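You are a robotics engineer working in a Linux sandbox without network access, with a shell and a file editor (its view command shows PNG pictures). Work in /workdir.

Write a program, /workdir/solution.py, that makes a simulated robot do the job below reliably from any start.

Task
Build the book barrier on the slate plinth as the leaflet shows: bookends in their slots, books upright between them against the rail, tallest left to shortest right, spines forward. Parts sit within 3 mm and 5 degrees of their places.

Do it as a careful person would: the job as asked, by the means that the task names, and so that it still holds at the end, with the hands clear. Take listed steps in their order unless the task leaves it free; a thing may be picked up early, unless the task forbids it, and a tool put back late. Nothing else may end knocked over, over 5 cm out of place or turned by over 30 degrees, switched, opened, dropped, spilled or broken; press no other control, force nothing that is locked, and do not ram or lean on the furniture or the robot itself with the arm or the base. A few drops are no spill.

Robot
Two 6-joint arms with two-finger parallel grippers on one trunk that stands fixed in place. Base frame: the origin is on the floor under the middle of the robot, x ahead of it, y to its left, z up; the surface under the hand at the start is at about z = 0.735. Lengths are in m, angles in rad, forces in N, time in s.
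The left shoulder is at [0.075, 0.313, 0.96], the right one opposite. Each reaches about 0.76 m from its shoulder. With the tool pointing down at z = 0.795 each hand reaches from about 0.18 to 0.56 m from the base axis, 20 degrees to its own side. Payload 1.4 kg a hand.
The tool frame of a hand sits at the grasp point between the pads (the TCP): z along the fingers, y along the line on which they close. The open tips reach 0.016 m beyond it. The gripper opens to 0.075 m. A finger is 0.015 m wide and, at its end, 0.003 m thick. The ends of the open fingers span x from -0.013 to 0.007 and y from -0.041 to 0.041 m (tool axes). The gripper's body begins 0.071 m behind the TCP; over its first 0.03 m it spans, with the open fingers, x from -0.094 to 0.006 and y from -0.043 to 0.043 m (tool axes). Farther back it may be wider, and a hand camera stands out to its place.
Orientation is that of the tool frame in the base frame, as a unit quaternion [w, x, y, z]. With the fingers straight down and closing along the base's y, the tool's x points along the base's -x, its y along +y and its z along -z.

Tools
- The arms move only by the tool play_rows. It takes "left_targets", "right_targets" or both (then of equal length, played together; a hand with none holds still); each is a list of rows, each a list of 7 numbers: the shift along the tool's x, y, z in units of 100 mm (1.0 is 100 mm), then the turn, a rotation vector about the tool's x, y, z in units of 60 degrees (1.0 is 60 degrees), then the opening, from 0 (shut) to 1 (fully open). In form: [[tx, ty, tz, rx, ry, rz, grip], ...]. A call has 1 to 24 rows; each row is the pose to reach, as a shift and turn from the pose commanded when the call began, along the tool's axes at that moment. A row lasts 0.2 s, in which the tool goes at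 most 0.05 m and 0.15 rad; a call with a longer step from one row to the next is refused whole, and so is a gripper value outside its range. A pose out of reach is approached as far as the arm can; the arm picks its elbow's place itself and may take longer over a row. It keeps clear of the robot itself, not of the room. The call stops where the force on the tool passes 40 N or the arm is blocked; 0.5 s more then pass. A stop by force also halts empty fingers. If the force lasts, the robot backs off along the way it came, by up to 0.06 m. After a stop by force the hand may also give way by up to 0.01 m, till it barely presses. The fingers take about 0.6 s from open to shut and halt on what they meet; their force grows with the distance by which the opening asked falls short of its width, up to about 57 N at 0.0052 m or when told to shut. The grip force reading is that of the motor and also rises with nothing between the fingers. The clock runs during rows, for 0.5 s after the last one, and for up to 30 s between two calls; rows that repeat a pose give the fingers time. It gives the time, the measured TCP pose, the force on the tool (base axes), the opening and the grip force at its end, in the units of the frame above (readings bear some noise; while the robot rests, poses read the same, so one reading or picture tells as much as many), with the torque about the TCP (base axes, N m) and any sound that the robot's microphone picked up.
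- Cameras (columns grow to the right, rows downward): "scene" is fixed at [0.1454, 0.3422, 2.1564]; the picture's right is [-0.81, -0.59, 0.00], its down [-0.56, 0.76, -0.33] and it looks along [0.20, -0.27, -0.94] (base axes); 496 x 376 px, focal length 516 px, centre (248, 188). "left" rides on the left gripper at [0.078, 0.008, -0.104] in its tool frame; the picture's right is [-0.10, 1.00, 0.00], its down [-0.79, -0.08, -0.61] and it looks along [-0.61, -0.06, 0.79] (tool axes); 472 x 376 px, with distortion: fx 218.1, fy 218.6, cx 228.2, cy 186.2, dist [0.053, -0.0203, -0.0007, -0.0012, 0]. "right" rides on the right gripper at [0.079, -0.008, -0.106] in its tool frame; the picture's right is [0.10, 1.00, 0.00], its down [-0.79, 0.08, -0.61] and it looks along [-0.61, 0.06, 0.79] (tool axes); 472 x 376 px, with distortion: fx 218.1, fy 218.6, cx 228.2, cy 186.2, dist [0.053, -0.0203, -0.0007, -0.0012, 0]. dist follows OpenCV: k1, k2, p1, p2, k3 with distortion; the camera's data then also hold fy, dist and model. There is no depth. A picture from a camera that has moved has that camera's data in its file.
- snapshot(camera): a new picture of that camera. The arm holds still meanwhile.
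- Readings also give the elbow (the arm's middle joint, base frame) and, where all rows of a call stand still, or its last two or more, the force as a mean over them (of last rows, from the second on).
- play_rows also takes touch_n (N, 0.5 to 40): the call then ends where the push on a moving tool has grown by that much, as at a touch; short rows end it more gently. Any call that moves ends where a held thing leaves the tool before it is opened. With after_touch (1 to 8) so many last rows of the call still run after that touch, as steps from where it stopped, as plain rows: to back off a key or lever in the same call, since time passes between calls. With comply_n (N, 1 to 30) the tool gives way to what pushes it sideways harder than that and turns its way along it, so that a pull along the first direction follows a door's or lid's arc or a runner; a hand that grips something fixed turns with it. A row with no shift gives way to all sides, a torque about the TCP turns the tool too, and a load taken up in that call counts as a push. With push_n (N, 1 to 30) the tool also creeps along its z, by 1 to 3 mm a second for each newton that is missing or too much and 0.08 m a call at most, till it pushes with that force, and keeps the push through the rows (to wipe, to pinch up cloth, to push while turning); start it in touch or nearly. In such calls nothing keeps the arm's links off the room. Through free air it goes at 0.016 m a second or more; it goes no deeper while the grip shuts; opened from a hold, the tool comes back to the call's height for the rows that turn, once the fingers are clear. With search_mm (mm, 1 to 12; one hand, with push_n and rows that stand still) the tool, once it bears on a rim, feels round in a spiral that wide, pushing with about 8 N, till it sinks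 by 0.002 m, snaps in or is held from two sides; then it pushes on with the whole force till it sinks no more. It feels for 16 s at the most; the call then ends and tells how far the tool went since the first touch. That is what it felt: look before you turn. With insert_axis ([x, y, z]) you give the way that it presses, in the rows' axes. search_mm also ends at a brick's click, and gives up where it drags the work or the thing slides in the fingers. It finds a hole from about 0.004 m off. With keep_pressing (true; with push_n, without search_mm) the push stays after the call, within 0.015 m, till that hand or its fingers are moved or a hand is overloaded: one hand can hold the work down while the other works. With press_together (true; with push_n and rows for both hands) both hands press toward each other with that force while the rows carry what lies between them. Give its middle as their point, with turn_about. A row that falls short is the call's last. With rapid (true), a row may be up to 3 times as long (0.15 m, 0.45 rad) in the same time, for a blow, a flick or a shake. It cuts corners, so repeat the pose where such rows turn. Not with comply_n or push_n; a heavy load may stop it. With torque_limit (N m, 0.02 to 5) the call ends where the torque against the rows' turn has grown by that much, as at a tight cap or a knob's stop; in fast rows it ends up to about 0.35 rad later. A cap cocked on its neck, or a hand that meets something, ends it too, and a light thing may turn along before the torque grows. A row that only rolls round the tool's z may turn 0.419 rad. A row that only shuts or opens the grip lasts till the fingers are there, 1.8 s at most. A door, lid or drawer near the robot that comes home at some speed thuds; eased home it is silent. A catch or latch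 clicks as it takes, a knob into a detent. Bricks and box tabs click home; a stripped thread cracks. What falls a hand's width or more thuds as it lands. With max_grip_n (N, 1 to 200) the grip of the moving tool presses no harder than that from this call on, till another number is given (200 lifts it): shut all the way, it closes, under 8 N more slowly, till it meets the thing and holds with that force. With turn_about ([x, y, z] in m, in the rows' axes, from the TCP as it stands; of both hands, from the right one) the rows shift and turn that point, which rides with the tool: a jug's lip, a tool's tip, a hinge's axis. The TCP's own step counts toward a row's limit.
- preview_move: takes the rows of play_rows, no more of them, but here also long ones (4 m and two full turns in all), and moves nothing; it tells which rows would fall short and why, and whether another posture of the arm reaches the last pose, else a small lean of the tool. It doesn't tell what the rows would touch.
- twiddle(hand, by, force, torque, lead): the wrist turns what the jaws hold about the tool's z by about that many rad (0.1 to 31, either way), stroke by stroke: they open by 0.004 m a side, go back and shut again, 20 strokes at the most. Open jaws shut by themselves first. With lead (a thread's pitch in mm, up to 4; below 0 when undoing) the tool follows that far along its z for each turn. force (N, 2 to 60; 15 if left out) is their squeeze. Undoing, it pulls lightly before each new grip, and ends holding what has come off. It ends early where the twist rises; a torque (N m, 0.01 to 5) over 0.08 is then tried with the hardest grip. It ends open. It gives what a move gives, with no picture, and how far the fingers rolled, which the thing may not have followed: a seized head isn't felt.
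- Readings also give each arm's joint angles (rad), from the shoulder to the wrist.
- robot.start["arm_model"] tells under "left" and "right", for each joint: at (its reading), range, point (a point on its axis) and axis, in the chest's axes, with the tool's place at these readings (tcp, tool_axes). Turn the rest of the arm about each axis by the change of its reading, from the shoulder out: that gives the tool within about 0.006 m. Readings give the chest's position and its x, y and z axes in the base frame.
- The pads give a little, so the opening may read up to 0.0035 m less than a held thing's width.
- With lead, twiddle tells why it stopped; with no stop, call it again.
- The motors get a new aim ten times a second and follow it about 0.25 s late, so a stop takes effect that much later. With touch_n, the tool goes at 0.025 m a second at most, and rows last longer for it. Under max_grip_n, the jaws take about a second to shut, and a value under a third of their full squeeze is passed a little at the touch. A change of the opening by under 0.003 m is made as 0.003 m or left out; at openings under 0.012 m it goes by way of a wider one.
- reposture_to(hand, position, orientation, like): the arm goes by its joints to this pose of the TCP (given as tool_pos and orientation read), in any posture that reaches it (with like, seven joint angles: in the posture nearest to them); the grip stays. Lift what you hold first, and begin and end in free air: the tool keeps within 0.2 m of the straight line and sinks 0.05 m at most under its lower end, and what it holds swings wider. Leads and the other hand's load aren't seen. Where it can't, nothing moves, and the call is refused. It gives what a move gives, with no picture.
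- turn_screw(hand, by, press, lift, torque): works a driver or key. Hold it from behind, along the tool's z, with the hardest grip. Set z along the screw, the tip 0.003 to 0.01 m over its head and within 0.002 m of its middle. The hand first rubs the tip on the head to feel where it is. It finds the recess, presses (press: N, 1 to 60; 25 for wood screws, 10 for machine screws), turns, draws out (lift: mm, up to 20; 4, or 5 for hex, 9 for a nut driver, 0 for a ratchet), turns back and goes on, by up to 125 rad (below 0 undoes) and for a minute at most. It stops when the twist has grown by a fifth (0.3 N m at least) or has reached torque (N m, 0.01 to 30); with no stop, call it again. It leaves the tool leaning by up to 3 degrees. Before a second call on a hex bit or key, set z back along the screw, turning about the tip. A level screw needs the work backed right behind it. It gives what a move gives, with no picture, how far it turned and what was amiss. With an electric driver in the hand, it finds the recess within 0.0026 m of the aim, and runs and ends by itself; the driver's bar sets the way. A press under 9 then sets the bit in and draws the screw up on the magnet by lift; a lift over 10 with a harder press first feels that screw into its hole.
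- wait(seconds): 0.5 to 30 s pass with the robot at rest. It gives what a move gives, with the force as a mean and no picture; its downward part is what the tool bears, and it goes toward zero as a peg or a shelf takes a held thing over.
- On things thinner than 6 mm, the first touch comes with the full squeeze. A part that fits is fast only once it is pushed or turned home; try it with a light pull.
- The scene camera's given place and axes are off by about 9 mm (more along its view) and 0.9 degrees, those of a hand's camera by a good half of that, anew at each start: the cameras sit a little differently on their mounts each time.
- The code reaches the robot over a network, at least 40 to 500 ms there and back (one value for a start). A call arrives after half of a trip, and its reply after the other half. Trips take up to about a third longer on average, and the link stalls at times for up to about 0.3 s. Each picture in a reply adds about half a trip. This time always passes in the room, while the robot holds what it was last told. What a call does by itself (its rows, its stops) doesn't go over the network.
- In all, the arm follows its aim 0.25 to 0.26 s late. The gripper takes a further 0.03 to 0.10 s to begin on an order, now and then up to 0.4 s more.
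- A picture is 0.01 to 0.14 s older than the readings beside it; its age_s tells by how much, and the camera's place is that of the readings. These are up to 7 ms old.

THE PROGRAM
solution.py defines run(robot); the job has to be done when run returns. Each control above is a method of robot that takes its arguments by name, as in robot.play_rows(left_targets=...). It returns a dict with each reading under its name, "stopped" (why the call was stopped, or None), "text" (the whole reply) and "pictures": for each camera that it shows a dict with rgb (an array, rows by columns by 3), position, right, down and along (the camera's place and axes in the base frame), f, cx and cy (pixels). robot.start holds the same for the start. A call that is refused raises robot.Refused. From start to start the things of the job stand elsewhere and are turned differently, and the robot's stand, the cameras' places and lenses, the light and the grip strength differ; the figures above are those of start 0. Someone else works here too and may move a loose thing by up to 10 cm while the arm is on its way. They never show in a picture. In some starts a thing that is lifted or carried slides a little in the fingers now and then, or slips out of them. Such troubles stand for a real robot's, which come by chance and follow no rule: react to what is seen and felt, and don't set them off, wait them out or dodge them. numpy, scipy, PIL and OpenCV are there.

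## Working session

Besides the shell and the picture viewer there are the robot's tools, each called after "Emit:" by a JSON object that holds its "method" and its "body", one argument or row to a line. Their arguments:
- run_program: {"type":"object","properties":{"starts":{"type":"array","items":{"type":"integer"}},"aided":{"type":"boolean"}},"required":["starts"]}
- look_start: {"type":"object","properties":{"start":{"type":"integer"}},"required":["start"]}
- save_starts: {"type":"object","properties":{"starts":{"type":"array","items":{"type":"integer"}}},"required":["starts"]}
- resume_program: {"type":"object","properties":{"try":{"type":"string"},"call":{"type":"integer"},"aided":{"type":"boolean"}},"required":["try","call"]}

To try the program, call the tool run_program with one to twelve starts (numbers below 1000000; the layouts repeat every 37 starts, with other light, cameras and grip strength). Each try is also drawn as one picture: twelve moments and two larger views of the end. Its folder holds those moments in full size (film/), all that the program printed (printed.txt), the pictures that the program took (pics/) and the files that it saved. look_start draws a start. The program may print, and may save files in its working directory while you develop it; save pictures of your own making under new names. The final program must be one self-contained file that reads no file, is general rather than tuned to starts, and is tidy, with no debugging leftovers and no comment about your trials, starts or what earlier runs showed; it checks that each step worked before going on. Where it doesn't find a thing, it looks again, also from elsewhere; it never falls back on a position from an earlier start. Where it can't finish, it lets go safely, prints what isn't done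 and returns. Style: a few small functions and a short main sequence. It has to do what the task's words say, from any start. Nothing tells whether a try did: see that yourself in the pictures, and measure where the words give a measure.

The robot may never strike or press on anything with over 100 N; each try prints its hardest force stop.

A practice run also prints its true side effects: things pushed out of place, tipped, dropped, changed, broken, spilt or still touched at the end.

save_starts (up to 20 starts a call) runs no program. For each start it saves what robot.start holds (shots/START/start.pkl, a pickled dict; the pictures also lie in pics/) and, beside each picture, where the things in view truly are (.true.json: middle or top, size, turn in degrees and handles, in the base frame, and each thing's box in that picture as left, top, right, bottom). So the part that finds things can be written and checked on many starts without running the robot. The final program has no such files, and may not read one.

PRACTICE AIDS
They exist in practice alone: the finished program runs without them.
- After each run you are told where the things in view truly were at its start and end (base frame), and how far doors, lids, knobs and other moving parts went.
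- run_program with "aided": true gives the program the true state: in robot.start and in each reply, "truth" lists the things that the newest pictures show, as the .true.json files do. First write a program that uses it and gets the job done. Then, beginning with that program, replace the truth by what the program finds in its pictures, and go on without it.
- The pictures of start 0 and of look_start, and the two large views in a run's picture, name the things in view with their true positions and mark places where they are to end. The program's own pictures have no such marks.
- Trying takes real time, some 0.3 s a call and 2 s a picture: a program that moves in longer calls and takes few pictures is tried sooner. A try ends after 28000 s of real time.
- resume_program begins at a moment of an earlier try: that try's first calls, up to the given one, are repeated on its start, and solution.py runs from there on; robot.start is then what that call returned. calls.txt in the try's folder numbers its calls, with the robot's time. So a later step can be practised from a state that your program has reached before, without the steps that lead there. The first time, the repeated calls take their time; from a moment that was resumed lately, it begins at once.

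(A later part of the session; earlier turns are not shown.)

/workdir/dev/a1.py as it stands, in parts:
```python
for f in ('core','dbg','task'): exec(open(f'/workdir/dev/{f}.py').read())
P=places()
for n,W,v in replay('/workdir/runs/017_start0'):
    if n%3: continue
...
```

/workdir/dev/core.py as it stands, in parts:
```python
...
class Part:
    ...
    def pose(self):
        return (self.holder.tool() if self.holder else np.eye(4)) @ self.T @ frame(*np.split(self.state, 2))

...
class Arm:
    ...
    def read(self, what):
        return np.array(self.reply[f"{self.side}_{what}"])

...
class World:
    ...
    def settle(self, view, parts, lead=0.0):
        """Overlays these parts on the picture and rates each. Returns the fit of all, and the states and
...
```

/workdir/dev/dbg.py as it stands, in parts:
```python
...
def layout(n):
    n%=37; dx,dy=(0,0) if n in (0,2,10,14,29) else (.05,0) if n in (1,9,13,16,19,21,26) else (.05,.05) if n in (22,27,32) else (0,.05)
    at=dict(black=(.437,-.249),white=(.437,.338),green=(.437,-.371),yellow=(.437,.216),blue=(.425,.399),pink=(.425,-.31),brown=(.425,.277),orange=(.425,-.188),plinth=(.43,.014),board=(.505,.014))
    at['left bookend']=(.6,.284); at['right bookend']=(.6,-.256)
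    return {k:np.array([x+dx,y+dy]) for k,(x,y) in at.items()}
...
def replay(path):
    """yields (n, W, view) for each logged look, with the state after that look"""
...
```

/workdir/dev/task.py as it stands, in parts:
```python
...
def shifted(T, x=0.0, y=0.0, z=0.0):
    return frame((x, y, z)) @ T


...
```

Emit:
{"method": "run_program", "body": {
  "starts": [0],
  "aided": true
}}

```text
start 0: the program ran to its end; ended at 20 s after 17 calls; force stops 0; side effects: none; picture: runs/021_start0/film.png
truly, at the start (base frame, m): granite bookend middle [0.6, 0.284, 0.826], turned -90.0 degrees; granite bookend middle [0.6, -0.256, 0.826], turned -90.0 degrees; black pocket book middle [0.437, -0.249, 0.837], turned -90.0 degrees; white pocket book middle [0.437, 0.338, 0.833], turned -90.0 degrees; green pocket book middle [0.437, -0.371, 0.829], turned -90.0 degrees; yellow pocket book middle [0.437, 0.216, 0.825], turned -90.0 degrees; blue pocket book middle [0.425, 0.399, 0.821], turned -90.0 degrees; pink pocket book middle [0.425, -0.31, 0.817], turned -90.0 degrees; brown pocket book middle [0.425, 0.277, 0.813], turned -90.0 degrees; orange pocket book middle [0.425, -0.188, 0.809], turned -90.0 degrees
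truly, at the end (base frame, m): granite bookend middle [0.6, 0.284, 0.826], turned -90.0 degrees; granite bookend middle [0.6, -0.256, 0.826], turned -90.0 degrees; black pocket book middle [0.437, -0.249, 0.837], turned -90.0 degrees; white pocket book middle [0.437, 0.338, 0.833], turned -90.0 degrees; green pocket book middle [0.437, -0.371, 0.829], turned -90.0 degrees; yellow pocket book middle [0.437, 0.216, 0.825], turned -90.0 degrees; blue pocket book middle [0.425, 0.399, 0.821], turned -90.0 degrees; pink pocket book middle [0.425, -0.31, 0.817], turned -90.0 degrees; brown pocket book middle [0.425, 0.277, 0.813], turned -90.0 degrees; orange pocket book middle [0.425, -0.188, 0.809], turned -90.0 degrees; slate plinth middle [0.43, 0.014, 0.77], turned -90.0 degrees; green project board middle [0.505, 0.014, 0.745], turned -90.0 degrees; brown shipping box left bottom flap middle [0.365, -0.086, 0.609], turned to 0.0 degrees (shut 90.0, open 0.0)
truly, parts that move: brown shipping box left bottom flap turns from 90 (shut) to 0 (open) degrees: 0 at the start, 0 to 0 on the way, 0 at the end; brown shipping box front bottom flap turns from 90 (shut) to 0 (open) degrees: 0 at the start, 0 to 0 on the way, 0 at the end
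```

```bash
cd /workdir; cut -c1-300 runs/021_start0/notes.txt | grep -E '^#|tool_pos|stopped'
```

```text
#1 l at [ 327.5   81.9 1030.4] err [-2.5  1.9  0.4] [ 0.3  0.5 -0.1] F [ 0.2  0.4 -0.5] g 0.075
#2 l at [338.   77.9 843.1] err [-2.  -2.1  3.1] [-0.5 -0.3  0.2] F [-0.2  0.3  0.5] g 0.075
#3 l at [339.7  81.4 839.1] err [-0.3  1.4 -0.9] [ 0.3  0.1 -0.1] F [-0.7 -0.1 -0.1] g 0.075
#4 l at [324.3  82.  835.9] err [34.3  2.  -4.1] [ 0.6  0.4 -0.2] F [ 0.9 -0.3 -0.7] g 0.075 left hand out of reach, approached as far as the arm can: row 1 (row 1: the arm would meet the robot's body; short by 0.011 m and 0.0 rad)
the left arm was stopped: out of reach
#5 l at [ 329.4   77.3 1027.9] err [-0.6 -2.7 -2.1] [0.  0.2 0.3] F [-0.8  0.6 -0.4] g 0.075
#6 l at [ 362.7   79.8 1030.6] err [ 2.7 -0.2  0.6] [-0.2 -0.   0.2] F [-0.6  0.7 -0.6] g 0.075
#7 l at [ 334.7   78.8 1032.7] err [ 4.7 -1.2  2.7] [-0.5  0.1  0.2] F [ 0.7  0.2 -0.3] g 0.075
left_tool_pos: [0.3311, 0.0795, 1.0297]
right_tool_pos: [0.2811, -0.4361, 1.0054]
#9 l at [ 359.6   78.8 1030.7] err [-0.4 -1.2  0.7] [ 0.3 -0.1 -0. ] F [-0.3  1.1 -0.2] g 0.075
#10 l at [ 332.3   79.5 1030.2] err [ 2.3 -0.5  0.2] [ 0.  -0.1 -0.1] F [ 0.7 -0.2  0.2] g 0.075
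#11 l at [ 303.6   78.9 1031.6] err [ 3.6 -1.1  1.6] [ 0.  -0.  -0.1] F [ 0.1 -0.1 -0.7] g 0.075
#12 l at [ 331.4   80.2 1029.8] err [ 1.4  0.2 -0.2] [ 0.3 -0.1 -0. ] F [-0.1  0.5  0.3] g 0.075
#13 l at [341.7  79.2 841.2] err [ 1.7 -0.8  1.2] [-0.3 -0.5  0.1] F [-0.5 -0.8 -0.2] g 0.075
#14 l at [325.7  80.6 837.5] err [35.7  0.6 -2.5] [ 0.2  0.1 -0.1] F [ 0.9 -0.5 -0.9] g 0.075 left hand out of reach, approached as far as the arm can: row 1 (row 1: the arm would meet the robot's body; short by 0.009 m and 0.0 rad)
the left arm was stopped: out of reach
left_tool_pos: [0.3257, 0.0808, 0.8373]
right_tool_pos: [0.2811, -0.4361, 1.0054]
{'stopped': None, 'text': 'every row is in reach', 'every row is in reach': '', 'truth': [{'name': 'granite bookend', 'centre': [0.6, 0.284, 0.826], 'size': [0.018, 0.09, 0.165], 'yaw': -90.0, 'tilt': 0, 'foot_top_z': [0.744, 0.909]}, {'name': 'granite bookend', 'centre': [0.6, -0.256, 0.826], 'size
#17 l at [ 327.9   80.1 1028.8] err [-2.1  0.1 -1.2] [0.4 0.2 0. ] F [ 0.1  0.3 -0.5] g 0.075
```

```bash
cd /workdir; python - <<'EOF'
import re,glob,numpy as np
rows=[]
for f in sorted(glob.glob('runs/01[5-8]*/notes.txt')):
    for l in open(f):
        if ' look ' in l and 'placed=True' in l:
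            for m in re.finditer(r'(\w+):(\d+)/([\d.]+)/([\d.]+)(\??)',l):
                if not m[5] and m[1]!='plih': rows.append((int(m[2]),float(m[3]),float(m[4]),m[1],f[5:8],l.split()[0]))
for lo,hi in ((20,40),(40,60),(60,80),(80,300)):
    r=sorted([x for x in rows if lo<=x[0]<hi],key=lambda x:x[1]); print(lo,hi,len(r),r[:6])
EOF
cat > dev/a2.py <<'EOF'
for f in ('core','dbg','task'): exec(open(f'/workdir/dev/{f}.py').read())
import re,sys
rng=np.random.default_rng(1)
def say(*a): pass
for run,looks in (('016_start0',{24:'left bookend',26:'left bookend',65:'black',68:'black',111:'white',114:'white'}),('017_start0',None)):
    if looks is None:
        looks={}; cur=None; k=0
        for l in open(f'/workdir/runs/{run}/notes.txt'):
            if l.startswith('====='): cur=l.split()[1]; k=0
            elif ' look ' in l and k<2: looks[int(l.split()[0][1:])]=cur; k+=1
    for n,W,v in replay('/workdir/runs/'+run):
        if n not in looks: continue
        p=W.parts[looks[n]]; x0,P0,T0=W.x.copy(),W.P.copy(),p.pose(); out=[]
        for t in range(13):
            W.x[:]=x0; W.P=P0.copy()
            d=0 if t==0 else rng.uniform(0.015,0.06); a=rng.uniform(0,2*np.pi) if t>3 else (0,0,np.pi,0)[t]
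            W.put(p,shifted(T0,d*np.cos(a),d*np.sin(a)),(5,3,0,0,0,3))
            fit,x,P=W.settle(v,[p]); W.x[:]=x; e=norm(p.pose()[:3,3]-T0[:3,3])*1000
            out.append(f'{p.shown}/{fit:.2f}/{p.match:.2f}/e{e:.0f}')
        print(n,p.name[:6],' '.join(out),flush=True)
EOF
python dev/a2.py
```

```text
20 40 181 [(20, 0.14, 0.01, 'gren', '018', '#469'), (20, 0.2, 0.4, 'whie', '018', '#455'), (36, 0.24, 0.22, 'pink', '017', '#362'), (35, 0.24, 0.15, 'gren', '018', '#475'), (21, 0.44, 0.47, 'blue', '018', '#455'), (27, 0.48, 0.37, 'yelw', '018', '#455')]
40 60 144 [(54, 0.24, 0.26, 'whie', '015', '#32'), (53, 0.36, 0.54, 'yelw', '017', '#348'), (47, 0.47, 0.07, 'yelw', '018', '#469'), (52, 0.49, 0.36, 'blue', '017', '#386'), (46, 0.5, 0.4, 'bron', '016', '#54'), (53, 0.54, 0.12, 'yelw', '018', '#471')]
60 80 164 [(74, 0.45, 0.36, 'blak', '017', '#344'), (65, 0.51, 0.2, 'blak', '017', '#342'), (62, 0.55, 0.2, 'pink', '017', '#367'), (68, 0.57, 0.38, 'blue', '017', '#327'), (77, 0.59, 0.74, 'whie', '017', '#348'), (74, 0.6, 0.57, 'lefd', '017', '#199')]
80 300 424 [(114, 0.31, 0.51, 'yelw', '015', '#32'), (139, 0.32, 0.36, 'blak', '017', '#207'), (132, 0.36, 0.37, 'blak', '017', '#205'), (136, 0.4, 0.46, 'blak', '017', '#209'), (82, 0.46, 0.54, 'bron', '015', '#32'), (114, 0.49, 0.3, 'orae', '016', '#68')]
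24 left b 69/0.88/0.86/e0 76/0.51/0.82/e39 66/0.46/0.69/e44 68/0.77/0.82/e12 96/0.05/0.00/e59 107/0.44/0.03/e34 94/0.52/0.12/e35 97/0.54/0.04/e18 97/0.41/0.02/e29 97/0.06/0.00/e51 101/0.43/0.06/e32 99/0.41/0.08/e25 96/0.53/0.07/e21
26 left b 85/0.89/0.80/e0 86/0.85/0.79/e10 84/0.86/0.78/e14 88/0.52/0.80/e52 100/0.18/0.18/e57 122/0.33/0.05/e27 120/0.90/0.78/e8 122/0.62/0.05/e36 123/0.24/0.16/e34 130/0.18/0.12/e48 84/0.88/0.77/e6 123/0.63/0.06/e39 123/0.23/0.16/e41
65 black 119/0.73/0.42/e0 97/0.35/0.43/e53 119/0.72/0.42/e7 98/0.34/0.31/e61 116/0.46/0.29/e41 115/0.46/0.04/e55 134/0.31/0.01/e48 139/0.46/0.05/e46 140/0.46/0.05/e46 117/0.67/0.41/e3 124/0.38/0.07/e56 151/0.43/0.05/e39 119/0.73/0.42/e3
68 black 113/0.74/0.21/e0 98/0.35/0.26/e48 85/0.62/0.16/e42 113/0.75/0.21/e7 152/0.35/0.08/e33 118/0.46/0.09/e50 112/0.73/0.19/e5 145/0.67/0.03/e49 156/0.60/0.23/e16 116/0.64/0.09/e54 116/0.64/0.09/e54 136/0.60/0.03/e41 85/0.52/0.04/e46
111 white 106/0.76/0.62/e0 88/0.45/0.59/e54 111/0.70/0.56/e3 89/0.46/0.58/e54 145/0.42/0.01/e27 141/0.39/0.05/e26 110/0.54/0.58/e7 106/0.75/0.63/e1 122/0.39/0.06/e42 129/0.57/0.00/e58 131/0.33/0.09/e47 125/0.38/0.41/e30 128/0.45/0.07/e40
114 white 95/0.85/0.19/e0 94/0.85/0.20/e2 93/0.47/0.23/e44 93/0.86/0.20/e2 108/0.74/0.00/e62 137/0.62/0.21/e5 116/0.53/0.07/e26 67/0.57/0.16/e45 145/0.56/0.05/e49 137/0.32/0.22/e45 105/0.68/0.13/e44 139/0.73/0.02/e60 142/0.58/0.04/e51
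152 green 115/0.80/0.67/e0 116/0.80/0.68/e3 117/0.80/0.67/e4 100/0.54/0.70/e29 132/0.38/0.08/e29 101/0.54/0.71/e30 120/0.22/0.00/e52 129/0.35/0.00/e52 118/0.22/0.00/e52 126/0.29/0.26/e40 139/0.43/0.07/e39 117/0.80/0.67/e4 137/0.39/0.06/e53
155 green 101/0.76/0.25/e1 81/0.43/0.19/e62 148/0.55/0.20/e42 102/0.78/0.25/e4 150/0.51/0.03/e58 128/0.62/0.05/e29 133/0.60/0.07/e29 103/0.70/0.24/e7 121/0.63/0.07/e32 147/0.80/0.25/e5 113/0.20/0.00/e51 128/0.60/0.07/e36 112/0.45/0.07/e36
199 yellow 127/0.82/0.68/e0 94/0.46/0.69/e27 106/0.46/0.40/e64 105/0.48/0.55/e59 103/0.34/0.04/e42 101/0.44/0.03/e32 111/0.29/0.67/e41 94/0.46/0.68/e27 121/0.45/0.07/e37 122/0.51/0.03/e29 105/0.48/0.55/e59 94/0.46/0.69/e27 122/0.36/0.08/e28
202 yellow 87/0.86/0.24/e0 118/0.49/0.20/e28 90/0.46/0.13/e46 117/0.50/0.20/e28 100/0.12/0.12/e32 128/0.78/0.23/e2 128/0.82/0.24/e2 104/0.39/0.02/e25 135/0.59/0.00/e41 143/0.53/0.00/e53 95/0.27/0.00/e62 72/0.48/0.00/e36 102/0.73/0.00/e61
243 blue 102/0.76/0.64/e0 102/0.76/0.64/e1 108/0.37/0.38/e61 93/0.40/0.64/e33 104/0.39/0.28/e46 93/0.38/0.65/e33 130/0.25/0.01/e30 117/0.32/0.01/e38 101/0.20/0.00/e59 116/0.34/0.01/e39 120/0.22/0.00/e48 104/0.76/0.64/e1 125/0.32/0.01/e29
245 blue 90/0.79/0.25/e1 126/0.53/0.31/e21 84/0.52/0.18/e34 70/0.27/0.23/e67 84/0.46/0.00/e58 98/0.72/0.08/e45 100/0.31/0.24/e57 139/0.51/0.01/e41 88/0.77/0.25/e5 113/0.61/0.01/e28 106/0.55/0.03/e33 130/0.63/0.01/e44 91/0.39/0.14/e45
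290 pink 123/0.74/0.65/e0 118/0.54/0.68/e29 116/0.49/0.44/e34 123/0.66/0.70/e17 115/0.56/0.63/e31 126/0.36/0.17/e26 116/0.48/0.45/e29 123/0.24/0.02/e46 124/0.73/0.65/e0 124/0.74/0.66/e1 114/0.12/0.00/e62 122/0.34/0.05/e33 118/0.41/0.05/e36
292 pink 95/0.85/0.33/e0 75/0.60/0.23/e49 96/0.41/0.23/e35 94/0.86/0.33/e1 96/0.49/0.00/e45 96/0.85/0.33/e5 94/0.50/0.01/e42 95/0.50/0.00/e40 137/0.86/0.33/e1 91/0.64/0.01/e50 95/0.47/0.00/e45 135/0.86/0.33/e2 135/0.86/0.33/e1
334 brown 100/0.72/0.62/e0 83/0.46/0.49/e45 100/0.43/0.43/e54 93/0.47/0.70/e19 99/0.33/0.01/e67 123/0.31/0.01/e27 101/0.22/0.11/e42 113/0.26/0.05/e44 90/0.40/0.72/e26 110/0.26/0.06/e34 103/0.53/0.63/e6 117/0.27/0.00/e46 116/0.21/0.06/e32
336 brown 88/0.81/0.26/e1 92/0.64/0.28/e65 90/0.50/0.18/e34 111/0.50/0.28/e20 124/0.68/0.26/e2 99/0.53/0.03/e31 92/0.65/0.28/e65 125/0.64/0.28/e4 88/0.40/0.12/e45 125/0.65/0.28/e4 107/0.42/0.22/e35 119/0.12/0.02/e61 95/0.43/0.02/e34
384 orange 125/0.72/0.60/e0 103/0.52/0.40/e50 121/0.68/0.62/e4 103/0.52/0.42/e47 113/0.22/0.02/e51 115/0.35/0.03/e43 99/0.52/0.43/e24 113/0.56/0.43/e24 115/0.29/0.03/e36 129/0.14/0.00/e44 107/0.39/0.32/e62 124/0.29/0.01/e25 117/0.32/0.00/e35
386 orange 89/0.87/0.25/e1 70/0.58/0.23/e48 147/0.50/0.17/e41 125/0.88/0.25/e0 69/0.46/0.26/e53 67/0.08/0.00/e60 122/0.18/0.00/e61 89/0.84/0.25/e3 85/0.51/0.00/e34 125/0.60/0.00/e33 138/0.29/0.09/e32 139/0.45/0.01/e33 126/0.68/0.25/e1
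```

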